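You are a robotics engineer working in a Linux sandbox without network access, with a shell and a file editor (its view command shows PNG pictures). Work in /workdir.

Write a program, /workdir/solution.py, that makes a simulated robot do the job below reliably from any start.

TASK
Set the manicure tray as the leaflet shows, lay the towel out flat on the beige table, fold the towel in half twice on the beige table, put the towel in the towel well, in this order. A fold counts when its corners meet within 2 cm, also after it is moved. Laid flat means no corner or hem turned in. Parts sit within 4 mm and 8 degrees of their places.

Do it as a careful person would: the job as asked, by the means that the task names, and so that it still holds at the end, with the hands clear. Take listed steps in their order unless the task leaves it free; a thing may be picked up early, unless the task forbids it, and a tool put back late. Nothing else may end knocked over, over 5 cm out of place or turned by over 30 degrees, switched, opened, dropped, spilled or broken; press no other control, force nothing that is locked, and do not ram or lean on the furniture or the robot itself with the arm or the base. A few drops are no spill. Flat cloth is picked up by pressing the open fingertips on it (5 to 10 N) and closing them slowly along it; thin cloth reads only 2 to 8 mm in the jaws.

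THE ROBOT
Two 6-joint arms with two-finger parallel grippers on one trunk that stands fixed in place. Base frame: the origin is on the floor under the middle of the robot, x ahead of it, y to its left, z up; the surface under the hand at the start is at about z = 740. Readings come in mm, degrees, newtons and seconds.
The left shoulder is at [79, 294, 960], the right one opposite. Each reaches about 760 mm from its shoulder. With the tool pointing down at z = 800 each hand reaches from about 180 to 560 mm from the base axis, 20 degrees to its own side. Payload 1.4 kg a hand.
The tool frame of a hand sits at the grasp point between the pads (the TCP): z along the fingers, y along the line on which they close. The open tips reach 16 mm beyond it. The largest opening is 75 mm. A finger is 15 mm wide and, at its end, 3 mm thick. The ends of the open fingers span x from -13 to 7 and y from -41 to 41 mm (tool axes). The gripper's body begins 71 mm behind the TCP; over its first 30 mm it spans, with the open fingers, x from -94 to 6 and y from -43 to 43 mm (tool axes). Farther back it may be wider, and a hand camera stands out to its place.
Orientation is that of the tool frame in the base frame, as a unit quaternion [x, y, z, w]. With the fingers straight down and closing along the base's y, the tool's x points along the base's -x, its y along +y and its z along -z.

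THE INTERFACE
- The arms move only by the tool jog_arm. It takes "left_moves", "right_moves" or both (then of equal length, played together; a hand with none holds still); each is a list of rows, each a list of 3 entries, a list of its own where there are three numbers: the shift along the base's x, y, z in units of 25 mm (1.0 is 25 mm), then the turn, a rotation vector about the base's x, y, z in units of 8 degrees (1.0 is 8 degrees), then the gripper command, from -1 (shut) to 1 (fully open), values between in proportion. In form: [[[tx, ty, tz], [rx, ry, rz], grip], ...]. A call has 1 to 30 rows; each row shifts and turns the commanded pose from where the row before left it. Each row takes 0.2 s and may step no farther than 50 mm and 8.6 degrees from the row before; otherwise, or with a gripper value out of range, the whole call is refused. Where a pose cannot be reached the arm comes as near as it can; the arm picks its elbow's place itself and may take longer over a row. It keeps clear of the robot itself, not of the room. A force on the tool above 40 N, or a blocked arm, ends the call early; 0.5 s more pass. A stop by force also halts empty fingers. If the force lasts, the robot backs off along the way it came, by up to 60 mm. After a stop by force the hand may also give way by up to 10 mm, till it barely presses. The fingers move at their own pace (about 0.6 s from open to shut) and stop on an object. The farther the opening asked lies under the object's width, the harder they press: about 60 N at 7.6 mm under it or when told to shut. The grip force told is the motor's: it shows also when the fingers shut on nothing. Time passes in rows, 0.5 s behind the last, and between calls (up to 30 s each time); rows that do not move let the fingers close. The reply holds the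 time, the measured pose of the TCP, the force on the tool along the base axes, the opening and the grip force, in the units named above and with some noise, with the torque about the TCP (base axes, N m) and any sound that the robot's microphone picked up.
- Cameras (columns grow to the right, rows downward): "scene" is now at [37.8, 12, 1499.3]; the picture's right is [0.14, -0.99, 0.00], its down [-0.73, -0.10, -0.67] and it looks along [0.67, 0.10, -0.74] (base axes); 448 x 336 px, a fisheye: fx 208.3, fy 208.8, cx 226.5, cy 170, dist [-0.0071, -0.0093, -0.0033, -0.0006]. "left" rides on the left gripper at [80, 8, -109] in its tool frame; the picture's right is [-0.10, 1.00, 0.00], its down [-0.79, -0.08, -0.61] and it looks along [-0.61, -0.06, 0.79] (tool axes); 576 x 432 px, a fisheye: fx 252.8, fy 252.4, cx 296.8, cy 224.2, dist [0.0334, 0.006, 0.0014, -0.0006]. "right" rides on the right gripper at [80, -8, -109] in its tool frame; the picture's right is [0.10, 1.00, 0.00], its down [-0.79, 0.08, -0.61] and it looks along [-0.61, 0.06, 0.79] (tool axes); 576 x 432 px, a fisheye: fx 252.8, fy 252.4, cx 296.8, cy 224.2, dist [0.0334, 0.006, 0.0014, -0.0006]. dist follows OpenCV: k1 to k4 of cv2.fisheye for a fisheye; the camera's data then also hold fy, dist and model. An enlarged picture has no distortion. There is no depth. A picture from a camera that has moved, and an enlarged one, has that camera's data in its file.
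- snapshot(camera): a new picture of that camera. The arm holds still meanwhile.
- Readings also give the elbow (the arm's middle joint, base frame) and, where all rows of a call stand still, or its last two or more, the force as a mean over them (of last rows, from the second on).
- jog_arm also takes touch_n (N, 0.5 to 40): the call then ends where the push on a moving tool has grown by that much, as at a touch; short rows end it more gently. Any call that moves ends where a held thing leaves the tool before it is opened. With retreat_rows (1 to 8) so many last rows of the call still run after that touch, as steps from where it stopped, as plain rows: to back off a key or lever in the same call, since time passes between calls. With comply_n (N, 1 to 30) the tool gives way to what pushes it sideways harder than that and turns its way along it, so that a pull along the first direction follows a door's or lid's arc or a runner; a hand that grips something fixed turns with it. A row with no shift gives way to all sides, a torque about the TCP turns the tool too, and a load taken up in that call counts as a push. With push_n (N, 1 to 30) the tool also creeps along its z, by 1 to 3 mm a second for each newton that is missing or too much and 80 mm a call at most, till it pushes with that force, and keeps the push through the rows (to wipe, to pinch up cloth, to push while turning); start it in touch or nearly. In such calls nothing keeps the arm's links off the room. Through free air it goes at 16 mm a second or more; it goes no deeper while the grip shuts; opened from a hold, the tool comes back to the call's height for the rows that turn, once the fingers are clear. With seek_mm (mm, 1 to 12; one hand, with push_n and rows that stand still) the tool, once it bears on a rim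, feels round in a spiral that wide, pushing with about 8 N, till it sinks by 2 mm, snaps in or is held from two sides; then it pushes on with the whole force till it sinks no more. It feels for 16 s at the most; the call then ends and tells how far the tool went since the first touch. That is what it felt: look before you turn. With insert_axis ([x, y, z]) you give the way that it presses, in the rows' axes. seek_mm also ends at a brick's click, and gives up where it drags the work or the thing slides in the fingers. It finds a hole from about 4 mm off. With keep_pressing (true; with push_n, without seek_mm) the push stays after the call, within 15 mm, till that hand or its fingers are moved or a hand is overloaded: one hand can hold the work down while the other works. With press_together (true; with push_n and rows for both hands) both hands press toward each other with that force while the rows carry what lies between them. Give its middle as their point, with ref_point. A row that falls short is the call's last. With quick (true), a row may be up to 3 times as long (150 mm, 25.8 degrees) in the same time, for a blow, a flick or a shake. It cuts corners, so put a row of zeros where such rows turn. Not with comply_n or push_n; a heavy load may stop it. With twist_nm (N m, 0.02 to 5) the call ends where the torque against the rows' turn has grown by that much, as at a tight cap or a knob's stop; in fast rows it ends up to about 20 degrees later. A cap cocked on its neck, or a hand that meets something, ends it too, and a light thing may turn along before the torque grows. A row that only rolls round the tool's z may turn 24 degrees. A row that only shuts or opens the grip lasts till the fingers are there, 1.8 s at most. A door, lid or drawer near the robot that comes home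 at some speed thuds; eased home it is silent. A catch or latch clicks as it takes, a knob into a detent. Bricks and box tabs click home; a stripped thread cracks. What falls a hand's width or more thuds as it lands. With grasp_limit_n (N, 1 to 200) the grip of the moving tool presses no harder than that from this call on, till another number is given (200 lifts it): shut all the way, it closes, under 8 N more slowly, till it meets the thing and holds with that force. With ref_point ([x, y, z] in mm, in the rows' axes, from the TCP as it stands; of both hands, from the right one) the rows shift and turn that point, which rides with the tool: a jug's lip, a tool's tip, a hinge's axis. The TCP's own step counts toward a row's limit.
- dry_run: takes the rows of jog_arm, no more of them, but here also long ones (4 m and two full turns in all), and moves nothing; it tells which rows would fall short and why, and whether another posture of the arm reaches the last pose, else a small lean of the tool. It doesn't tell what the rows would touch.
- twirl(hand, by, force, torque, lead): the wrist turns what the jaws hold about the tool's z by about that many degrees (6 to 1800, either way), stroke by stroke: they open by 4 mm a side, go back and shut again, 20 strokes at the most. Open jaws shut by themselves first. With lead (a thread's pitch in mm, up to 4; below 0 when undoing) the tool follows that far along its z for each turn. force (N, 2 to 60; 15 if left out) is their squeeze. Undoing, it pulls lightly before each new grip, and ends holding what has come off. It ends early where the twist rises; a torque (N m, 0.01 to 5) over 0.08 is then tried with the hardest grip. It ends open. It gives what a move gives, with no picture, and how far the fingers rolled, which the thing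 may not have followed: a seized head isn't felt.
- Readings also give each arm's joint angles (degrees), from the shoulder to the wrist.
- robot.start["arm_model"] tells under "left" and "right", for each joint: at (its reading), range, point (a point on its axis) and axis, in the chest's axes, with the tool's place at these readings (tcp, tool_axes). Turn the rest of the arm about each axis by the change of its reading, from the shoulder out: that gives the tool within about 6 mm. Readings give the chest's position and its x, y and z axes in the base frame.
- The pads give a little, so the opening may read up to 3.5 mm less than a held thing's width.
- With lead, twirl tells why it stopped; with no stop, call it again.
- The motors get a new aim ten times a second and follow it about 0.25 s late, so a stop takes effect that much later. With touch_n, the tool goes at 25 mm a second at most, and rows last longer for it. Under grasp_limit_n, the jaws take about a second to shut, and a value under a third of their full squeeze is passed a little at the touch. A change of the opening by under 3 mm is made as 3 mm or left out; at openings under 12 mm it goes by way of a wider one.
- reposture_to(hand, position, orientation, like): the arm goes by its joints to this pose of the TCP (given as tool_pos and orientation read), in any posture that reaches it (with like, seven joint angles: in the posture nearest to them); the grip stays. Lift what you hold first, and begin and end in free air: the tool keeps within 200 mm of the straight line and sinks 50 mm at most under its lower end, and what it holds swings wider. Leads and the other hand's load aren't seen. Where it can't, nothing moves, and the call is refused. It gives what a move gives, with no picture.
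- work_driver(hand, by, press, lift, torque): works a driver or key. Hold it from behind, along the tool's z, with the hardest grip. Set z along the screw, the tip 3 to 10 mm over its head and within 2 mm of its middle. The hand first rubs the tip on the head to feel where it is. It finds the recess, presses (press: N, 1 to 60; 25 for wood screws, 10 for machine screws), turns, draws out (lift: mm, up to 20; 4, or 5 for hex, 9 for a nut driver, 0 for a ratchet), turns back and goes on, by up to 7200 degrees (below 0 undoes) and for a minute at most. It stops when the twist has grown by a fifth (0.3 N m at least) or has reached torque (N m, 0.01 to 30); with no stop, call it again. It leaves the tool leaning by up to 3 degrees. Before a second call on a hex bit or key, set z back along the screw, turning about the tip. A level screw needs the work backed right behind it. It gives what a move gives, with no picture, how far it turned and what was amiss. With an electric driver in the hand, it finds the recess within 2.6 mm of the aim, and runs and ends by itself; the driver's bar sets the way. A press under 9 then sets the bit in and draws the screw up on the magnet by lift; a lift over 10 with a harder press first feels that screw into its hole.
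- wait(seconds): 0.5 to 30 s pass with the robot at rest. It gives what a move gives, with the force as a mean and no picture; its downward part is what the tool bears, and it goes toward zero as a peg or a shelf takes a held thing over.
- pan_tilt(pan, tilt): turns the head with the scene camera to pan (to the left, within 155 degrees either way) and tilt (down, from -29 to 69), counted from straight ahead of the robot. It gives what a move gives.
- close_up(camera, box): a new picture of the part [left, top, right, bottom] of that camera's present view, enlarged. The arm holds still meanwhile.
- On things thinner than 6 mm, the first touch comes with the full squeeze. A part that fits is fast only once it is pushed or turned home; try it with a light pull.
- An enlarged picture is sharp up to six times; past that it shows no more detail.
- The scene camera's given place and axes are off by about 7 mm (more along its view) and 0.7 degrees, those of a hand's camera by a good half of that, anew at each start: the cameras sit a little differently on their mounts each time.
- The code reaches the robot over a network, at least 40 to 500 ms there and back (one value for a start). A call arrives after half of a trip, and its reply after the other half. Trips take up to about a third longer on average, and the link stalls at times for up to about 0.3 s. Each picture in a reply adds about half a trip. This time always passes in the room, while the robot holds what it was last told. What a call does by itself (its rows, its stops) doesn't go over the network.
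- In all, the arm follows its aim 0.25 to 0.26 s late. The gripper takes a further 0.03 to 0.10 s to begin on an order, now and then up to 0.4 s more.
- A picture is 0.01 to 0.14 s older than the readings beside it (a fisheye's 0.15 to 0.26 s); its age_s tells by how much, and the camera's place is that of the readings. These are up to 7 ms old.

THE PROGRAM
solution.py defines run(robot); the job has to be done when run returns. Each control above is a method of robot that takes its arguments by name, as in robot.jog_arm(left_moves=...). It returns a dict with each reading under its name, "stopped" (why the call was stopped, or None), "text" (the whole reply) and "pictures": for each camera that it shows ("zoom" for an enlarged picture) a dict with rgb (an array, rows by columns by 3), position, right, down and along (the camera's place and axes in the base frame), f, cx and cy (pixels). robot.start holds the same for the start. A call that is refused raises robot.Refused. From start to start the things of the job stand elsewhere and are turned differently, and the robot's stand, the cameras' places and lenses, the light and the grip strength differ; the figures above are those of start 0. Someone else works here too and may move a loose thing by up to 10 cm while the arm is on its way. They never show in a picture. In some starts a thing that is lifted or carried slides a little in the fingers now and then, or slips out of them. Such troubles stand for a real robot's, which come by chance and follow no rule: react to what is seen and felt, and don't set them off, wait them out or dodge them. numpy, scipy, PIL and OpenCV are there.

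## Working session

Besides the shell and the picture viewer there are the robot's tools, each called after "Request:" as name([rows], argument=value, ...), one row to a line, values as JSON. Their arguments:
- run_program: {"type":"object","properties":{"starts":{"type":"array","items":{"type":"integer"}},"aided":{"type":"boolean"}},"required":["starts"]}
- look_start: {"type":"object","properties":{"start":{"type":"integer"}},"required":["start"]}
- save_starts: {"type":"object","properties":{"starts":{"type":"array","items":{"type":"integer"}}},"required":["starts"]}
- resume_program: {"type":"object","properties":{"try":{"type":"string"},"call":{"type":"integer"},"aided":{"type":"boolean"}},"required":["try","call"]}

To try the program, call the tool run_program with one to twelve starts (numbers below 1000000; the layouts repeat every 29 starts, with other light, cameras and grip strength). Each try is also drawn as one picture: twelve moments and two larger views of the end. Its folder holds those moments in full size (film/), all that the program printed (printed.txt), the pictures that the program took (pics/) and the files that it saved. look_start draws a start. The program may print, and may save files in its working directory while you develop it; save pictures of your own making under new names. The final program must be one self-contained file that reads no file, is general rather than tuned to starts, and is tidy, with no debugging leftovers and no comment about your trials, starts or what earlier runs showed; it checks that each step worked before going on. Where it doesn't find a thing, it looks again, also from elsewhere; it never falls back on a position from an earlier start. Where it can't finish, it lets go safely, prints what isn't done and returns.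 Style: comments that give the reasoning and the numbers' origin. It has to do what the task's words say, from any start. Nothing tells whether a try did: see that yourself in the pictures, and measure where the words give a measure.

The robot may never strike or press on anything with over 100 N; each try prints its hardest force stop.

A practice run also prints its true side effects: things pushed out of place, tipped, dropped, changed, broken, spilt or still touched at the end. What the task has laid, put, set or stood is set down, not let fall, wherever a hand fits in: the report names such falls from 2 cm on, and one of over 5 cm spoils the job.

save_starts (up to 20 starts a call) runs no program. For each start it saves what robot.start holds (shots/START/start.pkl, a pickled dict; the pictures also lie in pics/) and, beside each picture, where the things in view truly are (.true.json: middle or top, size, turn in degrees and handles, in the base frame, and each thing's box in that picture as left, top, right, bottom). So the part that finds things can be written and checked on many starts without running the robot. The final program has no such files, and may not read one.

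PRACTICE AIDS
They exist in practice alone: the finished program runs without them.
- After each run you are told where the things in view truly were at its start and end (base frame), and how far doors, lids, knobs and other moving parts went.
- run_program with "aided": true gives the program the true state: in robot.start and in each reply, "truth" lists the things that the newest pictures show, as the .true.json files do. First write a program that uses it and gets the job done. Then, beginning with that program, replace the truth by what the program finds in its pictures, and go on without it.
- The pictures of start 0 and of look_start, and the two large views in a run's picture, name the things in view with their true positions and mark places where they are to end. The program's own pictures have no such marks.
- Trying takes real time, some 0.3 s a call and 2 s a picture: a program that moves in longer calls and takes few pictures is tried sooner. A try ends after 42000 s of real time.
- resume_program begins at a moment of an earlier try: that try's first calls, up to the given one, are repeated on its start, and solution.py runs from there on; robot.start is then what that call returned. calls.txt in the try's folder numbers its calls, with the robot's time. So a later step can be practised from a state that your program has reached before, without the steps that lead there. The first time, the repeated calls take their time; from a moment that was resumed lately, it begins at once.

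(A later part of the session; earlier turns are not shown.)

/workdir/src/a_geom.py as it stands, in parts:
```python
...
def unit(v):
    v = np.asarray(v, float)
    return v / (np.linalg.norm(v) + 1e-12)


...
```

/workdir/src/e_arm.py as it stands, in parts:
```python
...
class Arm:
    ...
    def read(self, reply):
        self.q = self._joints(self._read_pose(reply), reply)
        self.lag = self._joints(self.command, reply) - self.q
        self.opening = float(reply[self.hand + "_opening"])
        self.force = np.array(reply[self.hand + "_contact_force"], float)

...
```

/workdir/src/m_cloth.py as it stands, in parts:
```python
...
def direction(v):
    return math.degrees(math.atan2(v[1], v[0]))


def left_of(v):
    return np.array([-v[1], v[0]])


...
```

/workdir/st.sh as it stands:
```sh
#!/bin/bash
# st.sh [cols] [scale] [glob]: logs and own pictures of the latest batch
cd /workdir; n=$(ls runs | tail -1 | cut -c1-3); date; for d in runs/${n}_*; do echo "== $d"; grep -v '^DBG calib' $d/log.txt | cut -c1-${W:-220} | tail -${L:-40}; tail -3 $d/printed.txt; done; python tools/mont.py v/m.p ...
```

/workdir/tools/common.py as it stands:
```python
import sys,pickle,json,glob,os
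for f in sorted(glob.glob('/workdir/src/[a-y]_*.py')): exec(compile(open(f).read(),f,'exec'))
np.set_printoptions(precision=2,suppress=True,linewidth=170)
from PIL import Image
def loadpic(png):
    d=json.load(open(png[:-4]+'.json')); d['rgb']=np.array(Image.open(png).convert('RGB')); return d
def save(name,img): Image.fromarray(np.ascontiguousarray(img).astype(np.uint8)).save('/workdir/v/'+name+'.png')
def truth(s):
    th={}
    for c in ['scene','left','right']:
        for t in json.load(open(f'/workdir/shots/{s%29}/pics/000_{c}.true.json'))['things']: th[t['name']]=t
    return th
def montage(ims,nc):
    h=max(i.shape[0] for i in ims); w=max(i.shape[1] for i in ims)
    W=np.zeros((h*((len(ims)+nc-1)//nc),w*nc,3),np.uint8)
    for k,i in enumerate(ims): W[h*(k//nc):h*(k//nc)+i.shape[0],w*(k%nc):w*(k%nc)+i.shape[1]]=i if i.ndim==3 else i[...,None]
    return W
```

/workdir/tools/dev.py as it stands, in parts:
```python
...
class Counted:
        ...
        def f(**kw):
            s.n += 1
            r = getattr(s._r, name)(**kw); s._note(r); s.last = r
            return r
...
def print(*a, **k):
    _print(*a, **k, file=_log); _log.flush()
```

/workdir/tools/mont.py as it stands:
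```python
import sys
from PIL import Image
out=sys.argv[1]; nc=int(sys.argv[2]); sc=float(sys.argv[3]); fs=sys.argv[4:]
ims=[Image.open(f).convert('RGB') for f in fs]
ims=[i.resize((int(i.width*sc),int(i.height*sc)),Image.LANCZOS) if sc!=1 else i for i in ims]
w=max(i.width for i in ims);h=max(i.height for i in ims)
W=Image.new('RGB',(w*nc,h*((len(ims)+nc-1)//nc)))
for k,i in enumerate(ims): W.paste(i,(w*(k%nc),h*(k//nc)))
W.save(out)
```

Request:
run_program(starts=[0,2,7,25,21,27], aided=true)

```text
start 0: the program ran to its end; ended at 354 s after 104 calls; force stops 0; side effects: none; picture: runs/025_start0/film.png
truly, at the start (base frame, mm): manicure tray middle [425.0, 16.0, 752.0], turned -89.0 degrees; hand lotion bottle middle [605.0, -326.0, 768.0], turned -117.0 degrees; cleanser bottle middle [430.0, -504.0, 782.0], turned 74.0 degrees; shine block middle [542.0, -382.0, 782.0], turned 152.0 degrees; salon file middle [522.0, -215.0, 805.0], turned -90.0 degrees; soaking cup middle [308.0, -430.0, 761.0], turned -95.0 degrees; cuticle cream jar middle [244.0, -225.0, 766.0], turned -176.0 degrees; dappen pot middle [470.0, -406.0, 758.0], turned 161.0 degrees; cuticle pusher middle [375.0, -295.0, 806.0], turned -90.0 degrees; towel middle [410.0, 228.0, 764.0], its own corners [[500.0, 294.0, 744.0], [417.0, 238.0, 743.0], [254.0, 177.0, 750.0], [454.0, 303.0, 762.0]], 28% lying open; beige table top [627.0, -390.0, 740.0], turned -90.0 degrees; towel well top [363.0, 15.0, 746.0], turned -89.0 degrees; manicure board middle [410.0, -255.0, 754.0], turned -90.0 degrees
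truly, at the end (base frame, mm): manicure tray middle [425.0, 16.0, 752.0], turned -89.0 degrees; hand lotion bottle middle [605.0, -326.0, 768.0], turned -117.0 degrees; cleanser bottle middle [430.0, -504.0, 782.0], turned 74.0 degrees; shine block middle [542.0, -382.0, 782.0], turned 152.0 degrees; salon file middle [522.0, -215.0, 805.0], turned -90.0 degrees; soaking cup middle [308.0, -430.0, 761.0], turned -95.0 degrees; cuticle cream jar middle [244.0, -225.0, 766.0], turned -176.0 degrees; dappen pot middle [470.0, -406.0, 758.0], turned 161.0 degrees; towel middle [458.0, 218.0, 747.0], its own corners [[248.0, 158.0, 749.0], [377.0, 368.0, 744.0], [659.0, 217.0, 743.0], [543.0, 288.0, 749.0]], 62% lying open; beige table top [627.0, -390.0, 740.0], turned -90.0 degrees; towel well top [363.0, 15.0, 746.0], turned -89.0 degrees

start 2: the program ran to its end; ended at 381 s after 114 calls; force stops 0; side effects: none; picture: runs/025_start2/film.png
truly, at the start (base frame, mm): manicure tray middle [395.0, -58.0, 752.0], turned -5.0 degrees; hand lotion bottle middle [490.0, -350.0, 797.0], turned 58.0 degrees; cleanser bottle middle [382.0, -529.0, 782.0], turned 90.0 degrees; shine block middle [285.0, -410.0, 790.0], turned -176.0 degrees; salon file middle [466.0, -303.0, 805.0], turned -89.0 degrees; soaking cup middle [197.0, -516.0, 761.0], turned 81.0 degrees; cuticle cream jar middle [536.0, -460.0, 762.0], turned -140.0 degrees; dappen pot middle [444.0, -489.0, 758.0], turned -60.0 degrees; cuticle pusher middle [319.0, -385.0, 806.0], turned -89.0 degrees; towel middle [360.0, 171.0, 764.0], its own corners [[473.0, 206.0, 745.0], [372.0, 177.0, 743.0], [197.0, 188.0, 755.0], [425.0, 215.0, 757.0]], 28% lying open; beige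 table top [577.0, -490.0, 740.0], turned -90.0 degrees; towel well top [390.0, -120.0, 746.0], turned -5.0 degrees; manicure board middle [354.0, -344.0, 754.0], turned -89.0 degrees
truly, at the end (base frame, mm): manicure tray middle [395.0, -58.0, 752.0], turned -5.0 degrees; hand lotion bottle middle [490.0, -350.0, 797.0], turned 58.0 degrees; cleanser bottle middle [382.0, -529.0, 782.0], turned 90.0 degrees; shine block middle [285.0, -410.0, 790.0], turned -176.0 degrees; salon file middle [466.0, -303.0, 805.0], turned -89.0 degrees; soaking cup middle [197.0, -516.0, 761.0], turned 81.0 degrees; cuticle cream jar middle [536.0, -460.0, 762.0], turned -140.0 degrees; dappen pot middle [444.0, -489.0, 758.0], turned -60.0 degrees; cuticle pusher middle [319.0, -385.0, 806.0], turned -89.0 degrees; towel middle [444.0, 199.0, 751.0], its own corners [[651.0, 195.0, 755.0], [445.0, 271.0, 744.0], [239.0, 145.0, 743.0], [430.0, 193.0, 743.0]], 46% lying open; towel well top [390.0, -120.0, 746.0], turned -5.0 degrees

start 7: the program ran to its end; ended at 334 s after 104 calls; force stops 0; side effects: none; picture: runs/025_start7/film.png
truly, at the start (base frame, mm): manicure tray middle [424.0, 35.0, 752.0], turned -157.0 degrees; hand lotion bottle middle [531.0, -418.0, 789.0], turned 126.0 degrees; cleanser bottle middle [388.0, -378.0, 755.0], turned 1.0 degrees; shine block middle [341.0, -256.0, 790.0], turned 56.0 degrees; salon file middle [523.0, -215.0, 805.0], turned -90.0 degrees; soaking cup middle [272.0, -341.0, 766.0], turned -170.0 degrees; cuticle cream jar middle [461.0, -367.0, 762.0], turned -144.0 degrees; dappen pot middle [293.0, -261.0, 766.0], turned -168.0 degrees; cuticle pusher middle [375.0, -295.0, 806.0],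 turned -90.0 degrees; towel middle [515.0, 238.0, 768.0], its own corners [[599.0, 310.0, 744.0], [519.0, 248.0, 743.0], [372.0, 165.0, 763.0], [547.0, 315.0, 751.0]], 23% lying open; beige table top [627.0, -390.0, 740.0], turned -90.0 degrees; towel well top [400.0, 92.0, 746.0], turned -157.0 degrees; manicure board middle [410.0, -255.0, 754.0], turned -90.0 degrees
truly, at the end (base frame, mm): manicure tray middle [424.0, 35.0, 752.0], turned -157.0 degrees; hand lotion bottle middle [531.0, -418.0, 789.0], turned 126.0 degrees; cleanser bottle middle [388.0, -378.0, 755.0], turned 1.0 degrees; shine block middle [341.0, -256.0, 790.0], turned 56.0 degrees; salon file middle [523.0, -215.0, 805.0], turned -90.0 degrees; soaking cup middle [272.0, -341.0, 766.0], turned -170.0 degrees; cuticle cream jar middle [461.0, -367.0, 762.0], turned -144.0 degrees; dappen pot middle [293.0, -261.0, 766.0], turned -168.0 degrees; cuticle pusher middle [375.0, -295.0, 806.0], turned -90.0 degrees; towel middle [426.0, 304.0, 751.0], its own corners [[630.0, 238.0, 761.0], [463.0, 420.0, 743.0], [214.0, 294.0, 746.0], [423.0, 386.0, 744.0]], 46% lying open; beige table top [627.0, -390.0, 740.0], turned -90.0 degrees; towel well top [400.0, 92.0, 746.0], turned -157.0 degrees; manicure tray leaflet middle [751.0, -148.0, 873.0], turned -104.0 degrees

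start 25: the program ran to its end; ended at 389 s after 115 calls; force stops 0; side effects: none; picture: runs/025_start25/film.png
truly, at the start (base frame, mm): manicure tray middle [508.0, -10.0, 752.0], turned -1.0 degrees; hand lotion bottle middle [351.0, -535.0, 789.0], turned 96.0 degrees; cleanser bottle middle [530.0, -276.0, 790.0], turned 29.0 degrees; shine block middle [528.0, -445.0, 752.0], turned 0.0 degrees; salon file middle [573.0, -265.0, 805.0], turned -90.0 degrees; soaking cup middle [312.0, -436.0, 761.0], turned -35.0 degrees; cuticle cream jar middle [379.0, -240.0, 770.0], turned 88.0 degrees; dappen pot middle [612.0, -430.0, 758.0], turned -22.0 degrees; cuticle pusher middle [425.0, -345.0, 806.0], turned -90.0 degrees; towel middle [517.0, 248.0, 763.0], its own corners [[613.0, 309.0, 744.0], [527.0, 258.0, 743.0], [357.0, 207.0, 747.0], [568.0, 321.0, 763.0]], 29% lying open; beige table top [678.0, -440.0, 740.0], turned -90.0 degrees; towel well top [507.0, -72.0, 746.0], turned -1.0 degrees; manicure board middle [460.0, -305.0, 754.0], turned -90.0 degrees
truly, at the end (base frame, mm): manicure tray middle [508.0, -10.0, 752.0], turned -1.0 degrees; hand lotion bottle middle [351.0, -535.0, 789.0], turned 96.0 degrees; cleanser bottle middle [530.0, -276.0, 790.0], turned 29.0 degrees; shine block middle [528.0, -445.0, 752.0], turned 0.0 degrees; salon file middle [573.0, -265.0, 805.0], turned -90.0 degrees; soaking cup middle [312.0, -436.0, 761.0], turned -35.0 degrees; cuticle cream jar middle [379.0, -240.0, 770.0], turned 88.0 degrees; dappen pot middle [612.0, -430.0, 758.0], turned -22.0 degrees; cuticle pusher middle [425.0, -345.0, 806.0], turned -90.0 degrees; towel middle [482.0, 251.0, 749.0], its own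 corners [[522.0, 368.0, 749.0], [679.0, 178.0, 756.0], [434.0, 379.0, 752.0], [285.0, 211.0, 760.0]], 54% lying open; beige table top [678.0, -440.0, 740.0], turned -90.0 degrees; towel well top [507.0, -72.0, 746.0], turned -1.0 degrees

start 21: the program ran to its end; ended at 510 s after 197 calls; force stops 0; side effects: none; picture: runs/025_start21/film.png
truly, at the start (base frame, mm): manicure tray middle [425.0, 67.0, 752.0], turned 172.0 degrees; hand lotion bottle middle [600.0, -325.0, 789.0], turned 86.0 degrees; cleanser bottle middle [436.0, -225.0, 790.0], turned 47.0 degrees; shine block middle [486.0, -198.0, 790.0], turned 84.0 degrees; salon file middle [518.0, -210.0, 805.0], turned -90.0 degrees; soaking cup middle [272.0, -392.0, 761.0], turned 17.0 degrees; cuticle cream jar middle [524.0, -438.0, 762.0], turned 9.0 degrees; dappen pot middle [311.0, -295.0, 766.0], turned -130.0 degrees; cuticle pusher middle [370.0, -289.0, 806.0], turned -90.0 degrees; towel middle [467.0, 304.0, 763.0], its own corners [[572.0, 350.0, 745.0], [476.0, 313.0, 743.0], [305.0, 295.0, 750.0], [524.0, 372.0, 749.0]], 28% lying open; beige table top [628.0, -390.0, 740.0], turned -90.0 degrees; towel well top [434.0, 128.0, 746.0], turned 172.0 degrees; manicure board middle [405.0, -250.0, 754.0], turned -90.0 degrees
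truly, at the end (base frame, mm): manicure tray middle [425.0, 67.0, 752.0], turned 172.0 degrees; hand lotion bottle middle [600.0, -325.0, 789.0], turned 86.0 degrees; cleanser bottle middle [436.0, -225.0, 790.0], turned 47.0 degrees; shine block middle [486.0, -198.0, 790.0], turned 84.0 degrees; salon file middle [518.0, -210.0, 805.0], turned -90.0 degrees; soaking cup middle [272.0, -392.0, 761.0], turned 17.0 degrees; cuticle cream jar middle [524.0, -438.0, 762.0], turned 9.0 degrees; dappen pot middle [311.0, -295.0, 766.0], turned -130.0 degrees; cuticle pusher middle [370.0, -289.0, 806.0], turned -90.0 degrees; towel middle [450.0, 291.0, 755.0], its own corners [[645.0, 265.0, 747.0], [533.0, 343.0, 743.0], [244.0, 275.0, 749.0], [434.0, 304.0, 742.0]], 33% lying open; beige table top [628.0, -390.0, 740.0], turned -90.0 degrees; towel well top [434.0, 128.0, 746.0], turned 172.0 degrees

start 27: the program ran to its end; ended at 385 s after 124 calls; force stops 0; side effects: none; picture: runs/025_start27/film.png
truly, at the start (base frame, mm): manicure tray middle [474.0, 87.0, 752.0], turned 167.0 degrees; hand lotion bottle middle [510.0, -317.0, 789.0], turned -122.0 degrees; cleanser bottle middle [662.0, -239.0, 773.0], turned 134.0 degrees; shine block middle [542.0, -227.0, 790.0], turned -79.0 degrees; salon file middle [573.0, -165.0, 805.0], turned -90.0 degrees; soaking cup middle [495.0, -163.0, 769.0], turned 79.0 degrees; cuticle cream jar middle [469.0, -470.0, 762.0], turned -138.0 degrees; dappen pot middle [322.0, -364.0, 758.0], turned -81.0 degrees; cuticle pusher middle [425.0, -245.0, 806.0], turned -90.0 degrees; towel middle [535.0, 285.0, 766.0], its own corners [[618.0, 357.0, 744.0], [541.0, 293.0, 743.0], [395.0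, 209.0, 754.0], [563.0, 351.0, 743.0]], 26% lying open; beige table top [677.0, -340.0, 740.0], turned -90.0 degrees; towel well top [488.0, 148.0, 746.0], turned 167.0 degrees; manicure board middle [460.0, -205.0, 754.0], turned -90.0 degrees
truly, at the end (base frame, mm): manicure tray middle [474.0, 87.0, 752.0], turned 167.0 degrees; hand lotion bottle middle [510.0, -317.0, 789.0], turned -122.0 degrees; cleanser bottle middle [662.0, -239.0, 773.0], turned 134.0 degrees; shine block middle [542.0, -227.0, 790.0], turned -79.0 degrees; salon file middle [573.0, -165.0, 805.0], turned -90.0 degrees; soaking cup middle [495.0, -163.0, 769.0], turned 79.0 degrees; cuticle cream jar middle [469.0, -470.0, 762.0], turned -138.0 degrees; dappen pot middle [322.0, -364.0, 758.0], turned -81.0 degrees; cuticle pusher middle [425.0, -245.0, 806.0], turned -90.0 degrees; towel middle [469.0, 302.0, 754.0], its own corners [[447.0, 266.0, 747.0], [265.0, 319.0, 771.0], [577.0, 264.0, 743.0], [665.0, 271.0, 749.0]], 35% lying open; beige table top [677.0, -340.0, 740.0], turned -90.0 degrees; towel well top [488.0, 148.0, 746.0], turned 167.0 degrees
```

```bash
cd /workdir && L=30 W=190 ./st.sh 7 0.6
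```

```text
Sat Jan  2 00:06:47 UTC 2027
== runs/025_start0
home [250.  164.3] 222.0 518.0
None call 7 t 8 [[505, 284, 744], [421, 230, 743], [256, 173, 750], [459, 294, 762]] open 0.28 top 810.0 sides [100 174 236  50] area 247
   rect [282.4 126.7] [(136, 0), (84, np.int64(1))]
 pinch left [284.7 183.3] L 0 op 48.0 cost 0 yaw 19 tilt 0 -> 7.4
draw_out call 19 t 51 [[650, 322, 743], [578, 138, 743], [254, 183, 758], [418, 217, 743]] open 0.55 top 779.0 sides [198 327 168 255] area 474
   rect [369.8 213.6] [(102, np.int64(1)), (172, 0), (86, np.int64(1)), (123, 0), (131, 0), (37, 0)]
 pinch right [287.9 189.9] L 0 op 48.0 cost 13 yaw 57 tilt 20 -> 7.8
 pinch left [624.6 314.7] L 0 op 48.0 cost 11 yaw 21 tilt 30 -> 4.2
lay_diagonal call 34 t 110 [[646, 170, 761], [491, 339, 743], [244, 144, 754], [362, 303, 743]] open 0.47 top 771.0 sides [229 315 198 314] area 401
   rect [415.5 181.5] [(31, 0), (95, np.int64(1)), (109, 0), (49, 0)]
 pinch left [374.4 302.7] L 0 op 48.0 cost 0 yaw -74 tilt 0 -> 9.0
 pinch right [266.4 167.3] L 0 op 48.0 cost 10 yaw 68 tilt 20 -> 4.2
turn_over call 51 t 178 [[342, 375, 743], [338, 270, 750], [553, 183, 743], [545, 406, 743]] open 0.52 top 775.0 sides [105 232 223 205] area 459
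   rect [273.5 226. ] [(133, 0), (116, 0), (85, np.int64(0)), (90, np.int64(1)), (98, np.int64(1)), (54, 0)]
 pinch left [382.9 361.2] L 1 op 54.0 cost 0 yaw -89 tilt 0 -> 6.0
 pinch right [386.1 215.5] L 1 op 54.0 cost 24 yaw -259 tilt 38 -> 8.8
lay_toward call 74 t 253 [[273, 388, 743], [326, 222, 748], [537, 125, 743], [597, 371, 743]] open 0.89 top 770.0 sides [174 232 252 325] area 762
   rect [338.1 253.9] [(81, np.int64(1)), (92, np.int64(1)), (91, np.int64(0)), (123, 0)]
 pinch left [291.9 370.1] L 0 op 48.0 cost 0 yaw -43 tilt 0 -> 4.2
draw_out call 87 t 293 [[247, 199, 760], [469, 222, 748], [634, 216, 743], [558, 308, 743]] open 0.5 top 774.0 sides [223 165 119 329] area 406
   rect [365.2 178.1] [(91, np.int64(1)), (101, np.int64(1)), (92, np.int64(1)), (22, 0)]
 pinch right [281.4 196. ] L 0 op 48.0 cost 10 yaw -53 tilt 10 -> 8.3
 pinch left [610.8 164.8] L 0 op 48.0 cost 23 yaw -45 tilt 38 -> 6.3
lay_diagonal call 104 t 353 [[250, 154, 749], [384, 361, 744], [662, 203, 743], [548, 277, 749]] open 0.62 top 769.0 sides [246 319 136 322] area 522
   rect [352.6 245.7] [(111, 0), (111, 0), (166, 0), (89, np.int64(1)), (46, 0)]
== runs/025_start2
home [240. 150.] 186.0 436.0
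None call 7 t 9 [[465, 215, 745], [364, 184, 743], [189, 192, 755], [416, 223, 757]] open 0.28 top 811.0 sides [105 175 229  50] area 238
   rect [280.7 119.6] [(83, np.int64(0)), (106, np.int64(1)), (123, 0), (79, np.int64(1))]
 pinch left [220.2 191.1] L 0 op 48.0 cost 4 yaw -8 tilt 10 -> 4.2
draw_out call 20 t 56 [[620, 286, 746], [573, 124, 743], [243, 174, 749], [442, 316, 743]] open 0.49 top 791.0 sides [169 333 244 181] area 432
   rect [369.1 179.7] [(101, np.int64(1)), (166, 0), (98, np.int64(1)), (101, np.int64(1)), (99, np.int64(1)), (38, 0)]
 pinch right [276.5 177.1] L 0 op 48.0 cost 1 yaw -188 tilt 0 -> 4.9
 pinch left [606.2 266.7] L 0 op 48.0 cost 21 yaw -8 tilt 38 -> 7.5
lay_diagonal call 39 t 130 [[632, 154, 744], [489, 192, 743], [230, 219, 745], [442, 254, 755]] open 0.4 top 775.0 sides [147 259 214 215] area 331
   rect [401.2 133. ] [(133, 0), (42, 0), (160, 0), (119, 0), (176, 0), (140, 0), (34, 0)]
 pinch left [260.4 214.3] L 0 op 48.0 cost 2 yaw -12 tilt 10 -> 8.6
draw_out call 53 t 178 [[616, 217, 745], [470, 238, 743], [240, 171, 743], [440, 257, 753]] open 0.46 top 795.0 sides [147 239 217 181] area 394
   rect [376.7 150.3] [(91, np.int64(1)), (101, np.int64(1)), (48, 0)]
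 pinch right [271.7 171.8] L 0 op 48.0 cost 2 yaw -189 tilt 0 -> 4.7
 pinch left [593.3 230.7] L 0 op 48.0 cost 26 yaw -21 tilt 38 -> 7.3
Towel: the arm stopped: row 10 (row 10: the arm would meet the other arm; short by 12.0 mm and 0.0 degrees)
None call 76 t 257 [[642, 157, 752], [484, 212, 743], [241, 145, 761], [430, 229, 758]] open 0.43 top 777.0 sides [167 252 207 223] area 359
   rect [399.8 154.8] [(151, 0), (36, 0), (137, 0), (39, 0)]
 pinch left [275.4 150.6] L 0 op 48.0 cost 12 yaw 20 tilt 0 -> 3.1
draw_out call 88 t 298 [[650, 210, 749], [452, 284, 743], [236, 177, 763], [469, 203, 743]] open 0.46 top 787.0 sides [211 242 234 181] area 382
   rect [412.1 163.1] [(48, 0), (142, 0), (27, 0)]
 pinch right [272.4 178.9] L 0 op 48.0 cost 1 yaw -188 tilt 0 -> 3.1
Towel: the left hand cannot get at the cloth
None call 99 t 329 [[650, 210, 749], [452, 284, 743], [237, 187, 760], [469, 203, 743]] open 0.46 top 785.0 sides [211 237 232 181] area 380
   rect [409.8 163.3] [(48, 0), (142, 0), (20, 0)]
 pinch left [273.  188.9] L 0 op 48.0 cost 2 yaw -6 tilt 10 -> 7.3
draw_out call 114 t 379 [[643, 207, 755], [435, 279, 744], [232, 149, 743], [422, 201, 743]] open 0.46 top 777.0 sides [219 241 196 221] area 393
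   rect [420.9 166.9] [(42, 0), (107, 0), (45, 0)]
== runs/025_start21
home [240.  264.7] 204.0 532.0
None call 85 t 122 [[559, 359, 745], [464, 320, 743], [293, 300, 750], [511, 380, 749]] open 0.28 top 807.0 sides [102 172 232  52] area 242
   rect [286.2 125.1] [(75, np.int64(0)), (127, 0), (129, 0), (79, np.int64(1))]
 pinch left [322.7 311.9] L 0 op 48.0 cost 0 yaw 19 tilt 0 -> 6.8
draw_out call 98 t 170 [[654, 339, 743], [423, 318, 743], [244, 283, 752], [397, 308, 743]] open 0.52 top 773.0 sides [231 183 155 258] area 435
   rect [414.4 167.9] [(53, 0), (120, 0), (58, 0), (176, 0)]
 pinch right [276.7 286.7] L 0 op 48.0 cost 34 yaw 68 tilt 38 -> 7.6
 pinch left [633.7 336.5] L 0 op 48.0 cost 16 yaw -3 tilt 30 -> 2.7
lay_diagonal call 119 t 238 [[616, 303, 750], [472, 404, 743], [212, 297, 759], [375, 371, 743]] open 0.39 top 787.0 sides [176 281 179 250] area 333
   rect [414.1 141.6] [(42, 0), (92, np.int64(1)), (126, 0), (172, 0), (45, 0), (138, 0)]
 pinch left [604.6 303.3] L 0 op 48.0 cost 5 yaw 6 tilt 20 -> 6.8
draw_out call 131 t 280 [[196, 229, 743], [425, 297, 754], [563, 279, 747], [384, 455, 743]] open 0.56 top 767.0 sides [239 138 251 294] area 457
   rect [309.8 256.8] [(88, np.int64(1)), (88, np.int64(1)), (113, 0), (86, np.int64(1))]
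Towel: the right hand cannot get at the cloth
None call 133 t 280 [[196, 229, 743], [425, 297, 754], [563, 279, 747], [384, 455, 743]] open 0.56 top 767.0 sides [239 138 251 294] area 457
   rect [309.6 256.8] [(88, np.int64(1)), (88, np.int64(1)), (113, 0), (86, np.int64(1))]
 pinch left [538.7 282.5] L 0 op 48.0 cost 1 yaw -0 tilt 10 -> 6.5
draw_out call 144 t 322 [[587, 379, 753], [449, 321, 743], [193, 253, 757], [433, 334, 766]] open 0.43 top 771.0 sides [150 265 253 161] area 359
   rect [405.7 159.6] [(132, 0), (34, 0), (115, 0), (100, np.int64(1)), (55, 0)]
 pinch right [222.4 269.5] L 0 op 48.0 cost 35 yaw -268 tilt 30 -> 8.0
 pinch left [567.9 381.5] L 0 op 48.0 cost 6 yaw 11 tilt 20 -> 3.8
lay_diagonal call 163 t 391 [[615, 266, 759], [508, 319, 743], [197, 289, 751], [435, 292, 765]] open 0.4 top 770.0 sides [120 312 238 181] area 336
   rect [425.7 136. ] [(51, 0), (120, 0), (103, np.int64(1)), (70, 0)]
 pinch left [227.8 301. ] L 0 op 48.0 cost 3 yaw 18 tilt 10 -> 7.2
draw_out call 178 t 439 [[562, 366, 743], [502, 317, 743], [239, 280, 743], [455, 261, 749]] open 0.51 top 774.0 sides [ 77 266 217 150] area 450
   rect [379.2 186.5] [(135, 0), (90, np.int64(1)), (126, 0), (45, 0)]
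 pinch right [266.8 291.2] L 0 op 48.0 cost 25 yaw 71 tilt 38 -> 6.8
 pinch left [576.4 417.1] L 0 op 48.0 cost 5 yaw 36 tilt 20 -> 3.4
lay_diagonal call 197 t 509 [[634, 275, 747], [521, 351, 743], [233, 279, 749], [422, 311, 742]] open 0.33 top 783.0 sides [136 296 192 214] area 283
   rect [401.5 109.5] [(101, np.int64(0)), (120, 0), (121, 0), (50, 0)]
== runs/025_start25
home [300.  183.5] 272.0 472.0
None call 7 t 9 [[619, 299, 744], [532, 251, 743], [360, 204, 747], [575, 312, 763]] open 0.29 top 808.0 sides [ 99 177 240  50] area 266
   rect [290.  129.2] [(128, 0), (86, np.int64(1))]
 pinch left [389.1 212.7] L 0 op 48.0 cost 0 yaw 15 tilt 0 -> 6.6
draw_out call 18 t 52 [[657, 326, 745], [625, 163, 744], [295, 202, 751], [479, 282, 743]] open 0.65 top 769.0 sides [166 332 200 183] area 558
   rect [331.2 262. ] [(94, np.int64(1)), (93, np.int64(1)), (36, 0)]
 pinch right [326.8 213.4] L 0 op 48.0 cost 12 yaw 36 tilt 30 -> 7.0
 pinch left [631.4 332.9] L 0 op 48.0 cost 11 yaw -0 tilt 30 -> 5.0
Towel: the arm stopped: row 1 (row 1: the arm would meet the other arm; short by 10.0 mm and 2.0 degrees)
None call 40 t 130 [[456, 326, 759], [445, 225, 744], [301, 233, 808], [300, 204, 743]] open 0.31 top 808.0 sides [102 157  71 198] area 261
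   rect [144.  267.8] [(101, np.int64(1)), (102, np.int64(1)), (155, 0), (71, 0)]
 pinch left [429.7 378.2] L 0 op 48.0 cost 5 yaw -105 tilt 10 -> 11.0
draw_out call 53 t 173 [[245, 217, 763], [469, 270, 747], [518, 168, 744], [538, 286, 743]] open 0.36 top 792.0 sides [231 113 120 301] area 295
   rect [322.5 132.4] [(91, np.int64(1)), (94, np.int64(1)), (54, 0), (139, 0)]
 pinch left [550.7 208.5] L 0 op 48.0 cost 1 yaw -12 tilt 10 -> 5.6
draw_out call 66 t 212 [[567, 329, 744], [630, 244, 743], [303, 318, 744], [243, 268, 746]] open 0.54 top 769.0 sides [105 335  77 329] area 463
   rect [386.8 154.4] [(108, 0), (88, np.int64(1)), (91, np.int64(1)), (91, np.int64(1)), (110, 0)]
 pinch right [267.2 252.3] L 0 op 48.0 cost 19 yaw -262 tilt 30 -> 2.5
 pinch left [601.5 206.2] L 0 op 48.0 cost 24 yaw -32 tilt 38 -> 3.7
lay_diagonal call 85 t 279 [[575, 338, 747], [677, 238, 743], [348, 273, 745], [288, 183, 744]] open 0.53 top 767.0 sides [143 331 108 327] area 455
   rect [398.9 169.8] [(108, 0), (91, np.int64(0)), (129, 0), (87, np.int64(1)), (88, np.int64(1)), (92, np.int64(1))]
 pinch left [317.  179.6] L 0 op 48.0 cost 2 yaw -16 tilt 10 -> 3.5
draw_out call 97 t 320 [[519, 215, 743], [671, 375, 755], [468, 216, 743], [293, 204, 743]] open 0.6 top 770.0 sides [221 258 174 225] area 527
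   rect [431.9 183.7] [(51, 0), (80, np.int64(1))]
 pinch right [321.5 213.1] L 0 op 48.0 cost 12 yaw 38 tilt 30 -> 3.6
 pinch left [664.1 369.9] L 0 op 48.0 cost 17 yaw 28 tilt 38 -> 3.5
lay_diagonal call 115 t 387 [[530, 361, 749], [681, 166, 756], [442, 374, 752], [289, 211, 760]] open 0.54 top 772.0 sides [246 316 224 284] area 462
   rect [402.4 194. ] [(36, 0), (87, np.int64(1)), (94, np.int64(1)), (58, 0)]
== runs/025_start27
   rect [280.2 130.3] [(159, 0), (77, np.int64(1))]
 pinch left [619.1 342.2] L 0 op 48.0 cost 11 yaw 56 tilt 30 -> 3.4
draw_out call 19 t 45 [[281, 329, 769], [519, 286, 757], [551, 314, 743], [345, 356, 743]] open 0.36 top 782.0 sides [242  45 210  74] area 310
   rect [303.3 143. ] [(149, 0), (95, np.int64(1)), (82, np.int64(0)), (131, 0)]
 pinch left [525.9 320.1] L 0 op 48.0 cost 0 yaw -9 tilt 0 -> 8.0
draw_out call 31 t 86 [[522, 298, 743], [276, 317, 752], [274, 295, 760], [515, 261, 743]] open 0.41 top 772.0 sides [247  23 243  37] area 359
   rect [253.1 187. ] [(98, np.int64(1)), (97, np.int64(1)), (111, 0), (113, 0)]
 pinch left [522.2 422.3] L 0 op 48.0 cost 0 yaw 44 tilt 0 -> 7.2
draw_out call 45 t 130 [[444, 387, 768], [545, 307, 743], [515, 353, 743], [376, 279, 788]] open 0.34 top 788.0 sides [130  54 163 129] area 285
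   rect [251.1 150.7] [(175, 0), (96, np.int64(1)), (85, np.int64(1)), (125, 0)]
 pinch left [521.  318.5] L 0 op 48.0 cost 0 yaw -17 tilt 0 -> 8.4
draw_out call 57 t 166 [[455, 320, 753], [204, 281, 772], [234, 347, 765], [478, 413, 745]] open 0.38 top 775.0 sides [254  72 253  95] area 332
   rect [304.4 150.2] [(84, np.int64(1)), (103, np.int64(1)), (113, 0), (102, np.int64(1)), (81, np.int64(1))]
 pinch left [480.  373.1] L 0 op 48.0 cost 0 yaw 27 tilt 0 -> 8.0
draw_out call 69 t 207 [[462, 373, 771], [563, 372, 743], [454, 390, 743], [329, 325, 784]] open 0.38 top 788.0 sides [104 110 147 141] area 313
   rect [295.6 172.4] [(113, 0), (89, np.int64(1)), (103, np.int64(1)), (116, 0), (89, np.int64(0))]
 pinch left [537.5 367.1] L 0 op 48.0 cost 1 yaw 10 tilt 10 -> 6.5
Towel: the arm stopped: stopped in row 12 (left hand): the held thing left the tool; the commanded pose is now the measured one
None call 79 t 234 [[588, 259, 743], [659, 383, 744], [555, 394, 743], [425, 327, 750]] open 0.47 top 778.0 sides [142 104 146 177] area 399
   rect [300.3 192.7] [(88, np.int64(1)), (168, 0), (86, np.int64(1)), (110, 0), (119, 0), (96, np.int64(1))]
 pinch left [374.1 324. ] L 0 op 48.0 cost 0 yaw 30 tilt 0 -> 6.1
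draw_out call 93 t 279 [[447, 359, 743], [633, 385, 745], [403, 361, 743], [365, 308, 748]] open 0.5 top 773.0 sides [188 231  65  96] area 424
   rect [345.9 164.7] [(88, np.int64(1)), (118, 0), (84, np.int64(0))]
 pinch left [609.9 379.2] L 0 op 48.0 cost 5 yaw 14 tilt 20 -> 5.3
draw_out call 105 t 321 [[503, 358, 754], [277, 316, 768], [600, 362, 749], [657, 452, 755]] open 0.52 top 771.0 sides [230 326 106 180] area 440
   rect [398.6 178.6] [(121, 0), (84, np.int64(1)), (99, np.int64(1)), (41, 0)]
 pinch right [313.2 329.4] L 0 op 48.0 cost 43 yaw 61 tilt 49 -> 8.7
 pinch left [642.  449.2] L 0 op 48.0 cost 13 yaw 18 tilt 30 -> 3.8
lay_diagonal call 124 t 384 [[441, 273, 747], [258, 321, 771], [571, 274, 743], [659, 283, 749]] open 0.35 top 778.0 sides [191 318  88 218] area 314
   rect [406.5 117. ] [(54, 0), (106, np.int64(0)), (142, 0), (76, np.int64(0))]
== runs/025_start7
home [240. 247.] 208.0 522.0
None call 7 t 9 [[592, 303, 744], [511, 242, 743], [362, 162, 763], [540, 309, 751]] open 0.23 top 811.0 sides [101 169 230  52] area 210
   rect [272.6 116.5] [(115, 0), (149, 0), (60, 0)]
 pinch left [589.1 283. ] L 0 op 48.0 cost 5 yaw 33 tilt 20 -> 2.7
draw_out call 19 t 51 [[296, 251, 785], [410, 347, 743], [483, 299, 748], [380, 267, 780]] open 0.39 top 789.0 sides [155  86 112  85] area 329
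   rect [289.3 169.7] [(88, np.int64(1)), (143, 0), (134, 0), (60, 0)]
 pinch left [458.9 293.6] L 0 op 48.0 cost 0 yaw 19 tilt 0 -> 4.3
draw_out call 31 t 93 [[594, 313, 743], [494, 382, 744], [185, 277, 752], [407, 386, 748]] open 0.49 top 766.0 sides [121 326 247 200] area 398
   rect [406.7 149.6] [(115, 0), (90, np.int64(1)), (101, np.int64(1)), (119, 0), (52, 0)]
Towel: the right hand cannot get at the cloth
None call 33 t 93 [[594, 313, 743], [494, 382, 744], [185, 277, 752], [407, 386, 748]] open 0.49 top 766.0 sides [121 326 247 200] area 398
   rect [407.  149.5] [(115, 0), (90, np.int64(1)), (101, np.int64(1)), (118, 0), (51, 0)]
 pinch left [215.1 276.3] L 0 op 48.0 cost 5 yaw 6 tilt 10 -> 3.8
draw_out call 48 t 139 [[646, 300, 745], [460, 402, 743], [250, 265, 753], [439, 351, 743]] open 0.42 top 782.0 sides [211 251 208 212] area 354
   rect [402.8 152.5] [(113, 0), (98, np.int64(0)), (112, 0), (45, 0)]
 pinch right [281.1 273.7] L 0 op 48.0 cost 26 yaw 64 tilt 38 -> 2.4
 pinch left [632.  347.9] L 0 op 48.0 cost 12 yaw 10 tilt 30 -> 0.0
 pinch left [632.  347.9] L 0 op 57.0 cost 12 yaw 10 tilt 30 -> 0.0
Towel: the left hand got no cloth
None call 72 t 213 [[616, 265, 745], [435, 404, 743], [225, 268, 750], [415, 351, 743]] open 0.45 top 775.0 sides [228 250 207 218] area 373
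   rect [394.7 158.3] [(81, np.int64(1)), (104, np.int64(1)), (177, 0), (46, 0)]
 pinch left [255.2 273.8] L 0 op 48.0 cost 2 yaw 9 tilt 10 -> 7.0
draw_out call 87 t 268 [[645, 352, 746], [409, 385, 743], [243, 269, 746], [447, 349, 743]] open 0.47 top 776.0 sides [238 202 219 198] area 385
   rect [405.2 145.6] [(90, np.int64(1)), (165, 0), (34, 0)]
 pinch right [272.6 271. ] L 0 op 48.0 cost 33 yaw 74 tilt 30 -> 7.8
 pinch left [619.9 352.4] L 0 op 48.0 cost 15 yaw -2 tilt 30 -> 5.8
Towel: the arm stopped: row 11 (row 11: the arm would meet the other arm; short by 8.0 mm and 0.0 degrees)
TROUBLE the arm stopped: row 10 (row 10: the arm would meet the other arm; short by 7.0 mm and 0.0 degrees)
```

View /workdir/v/m.png

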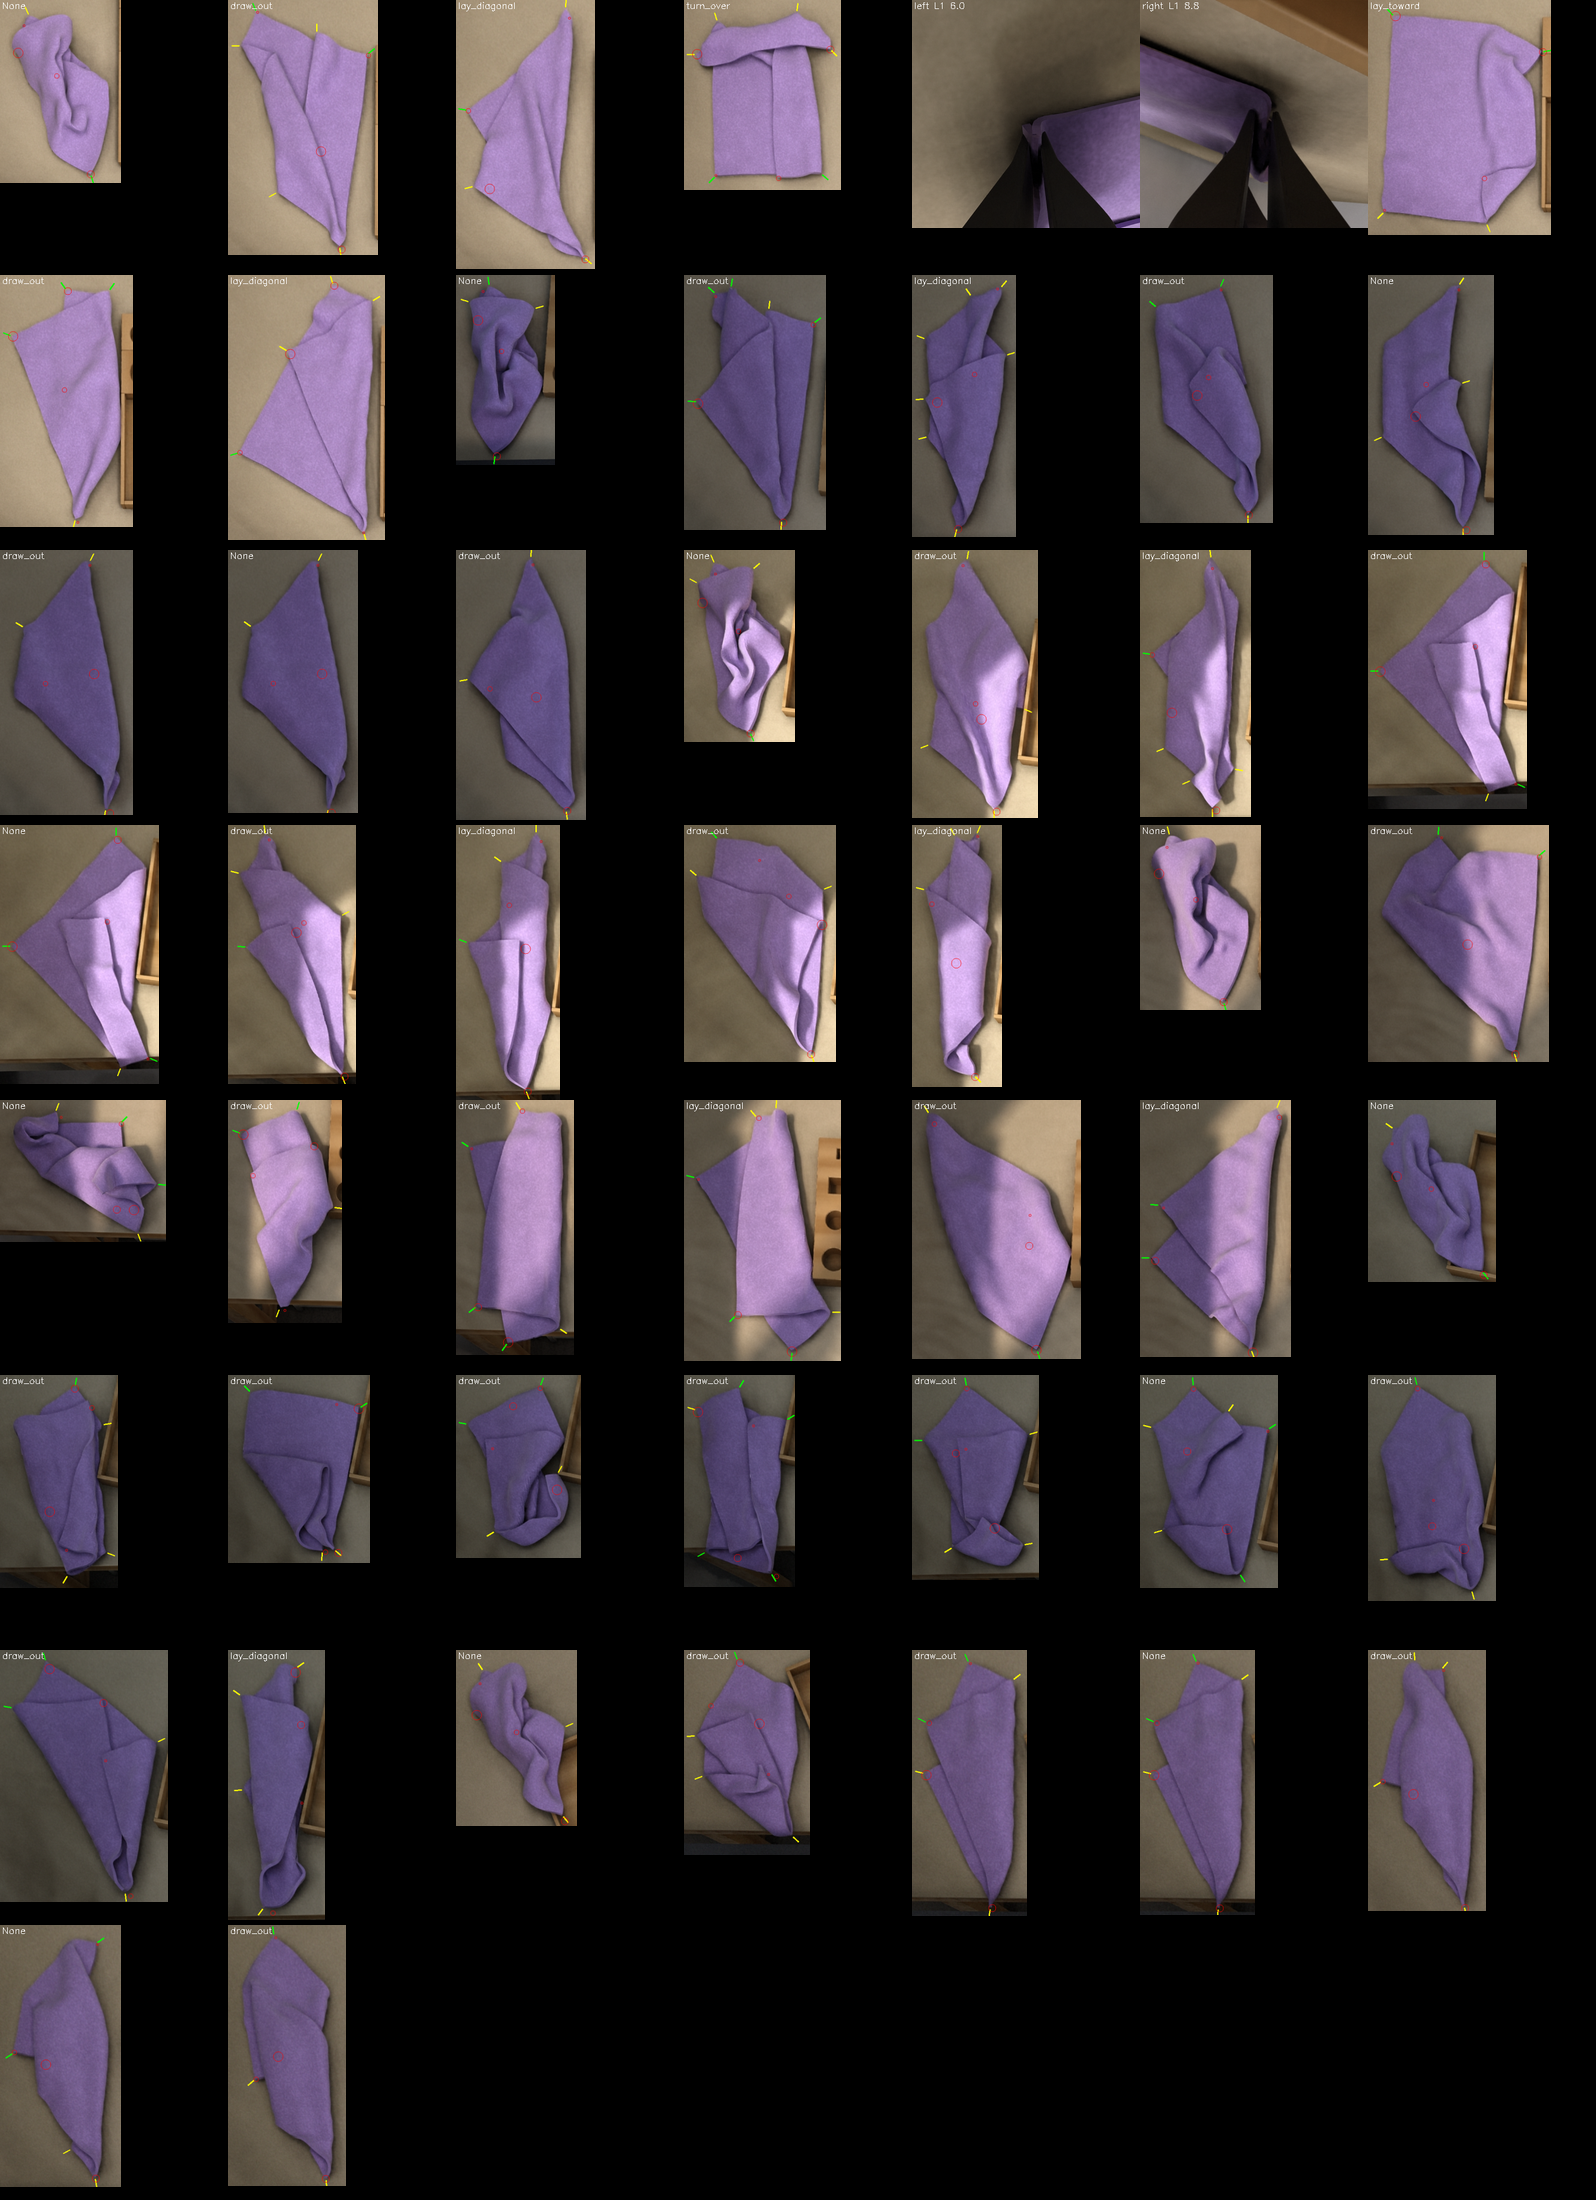

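```bash
cd /workdir && which gcc g++ cc clang; python -c "
import importlib
for m in ['torch','numba','mujoco','sklearn','jax','cffi','Cython','skimage']:
    try: importlib.import_module(m); print(m,'yes')
    except Exception as e: print(m,'no')
"; cat > /tmp/h.py <<'E'
exec(open('/workdir/tools/common.py').read())
ims=[]
for s in (0,2,7,21,25,27):
    rgb,low,pts,c=pickle.load(open(f'/workdir/runs/025_start{s}/t01.pkl','rb'))
    g=np.clip(rgb.astype(float)*(215/np.percentile(rgb[...,2],97)),0,255).astype(np.uint8); g=cv2.resize(g,None,fx=1.25,fy=1.25,interpolation=cv2.INTER_CUBIC)
    for k,p in enumerate(c): cv2.circle(g,tuple(((p[:2]-low)/.7*1.25).astype(int).tolist()),3+3*k,(255,0,0),1)
    ims.append(np.ascontiguousarray(g.transpose(1,0,2)[::-1,::-1]))
save('m',montage(ims,3))
for s in range(29):
    c=np.array(truth(s)['towel']['own_corners']); d=c[3]-c[2]; u=unit(d[:2]); f=lambda p:(int((p-c[2])[:2]@u),int((p-c[2])[:2]@left_of(u)),int(p[2]-740))
    print(s,c[2].astype(int),'dir',int(direction(d)),f(c[3]),f(c[0]),f(c[1]))
E
python /tmp/h.py
```

```text
torch no
numba no
mujoco yes
sklearn no
jax no
cffi no
Cython no
skimage no
0 [254 177 750] dir 32 (236, 0, 22) (270, -32, 4) (170, -35, 3)
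1 [319 156 749] dir 29 (226, 0, 23) (269, -36, 4) (170, -35, 3)
2 [197 188 755] dir 6 (229, 0, 17) (276, -14, 5) (172, -31, 3)
3 [331  70 764] dir 45 (229, 0, 23) (262, -33, 3) (157, -33, 3)
4 [290 164 743] dir 34 (223, 0, 9) (263, -33, 3) (161, -38, 3)
5 [314 137 744] dir 22 (223, 0, 17) (258, -32, 5) (154, -36, 3)
6 [254 142 747] dir 40 (219, 0, 15) (268, -41, 4) (168, -37, 3)
7 [372 165 763] dir 40 (230, 0, 11) (266, -37, 4) (165, -32, 3)
8 [312  89 752] dir 16 (235, 0, 36) (274, -25, 6) (175, -36, 2)
9 [315 148 749] dir 44 (227, 0, 7) (265, -49, 4) (165, -47, 3)
10 [325 166 751] dir 28 (243, 0, 8) (267, -47, 6) (167, -48, 2)
11 [259 213 747] dir 32 (239, 0, 7) (261, -49, 4) (159, -45, 3)
12 [291 167 749] dir 35 (231, 0, 28) (267, -25, 4) (168, -36, 3)
13 [322 187 769] dir 26 (241, 0, 10) (264, -43, 5) (163, -45, 3)
14 [194 164 749] dir 40 (231, 0, 7) (272, -36, 4) (173, -39, 3)
15 [313 115 753] dir 41 (232, 0, 10) (269, -27, 4) (169, -36, 3)
16 [221 313 751] dir 13 (233, 0, 12) (272, -36, 5) (175, -40, 3)
17 [298 131 759] dir 23 (231, 0, 70) (270, 26, 4) (172, 11, 3)
18 [302 109 747] dir 24 (227, 0, 15) (268, -38, 5) (166, -40, 3)
19 [300 265 758] dir 27 (239, 0, 14) (273, -37, 4) (171, -36, 3)
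20 [236 285 750] dir 10 (225, 0, 7) (258, -58, 3) (154, -47, 2)
21 [305 295 750] dir 19 (232, 0, 9) (270, -36, 5) (167, -39, 3)
22 [244 303 753] dir 20 (230, 0, 10) (267, -34, 5) (166, -39, 3)
23 [320  69 748] dir 42 (235, 0, 10) (270, -35, 4) (170, -40, 3)
24 [260 285 753] dir 2 (226, 0, 18) (261, -33, 4) (158, -31, 3)
25 [357 207 747] dir 28 (239, 0, 23) (273, -31, 4) (173, -35, 3)
26 [268 146 753] dir 27 (238, 0, 25) (273, -30, 4) (171, -36, 3)
27 [395 209 754] dir 40 (219, 0, 3) (265, -30, 4) (165, -30, 3)
28 [246  63 752] dir 54 (228, 0, 17) (272, -32, 3) (164, -31, 3)which: no gcc in (/usr/local/sbin:/usr/local/bin:/usr/sbin:/usr/bin:/sbin:/bin)
which: no g++ in (/usr/local/sbin:/usr/local/bin:/usr/sbin:/usr/bin:/sbin:/bin)
which: no cc in (/usr/local/sbin:/usr/local/bin:/usr/sbin:/usr/bin:/sbin:/bin)
which: no clang in (/usr/local/sbin:/usr/local/bin:/usr/sbin:/usr/bin:/sbin:/bin)
```

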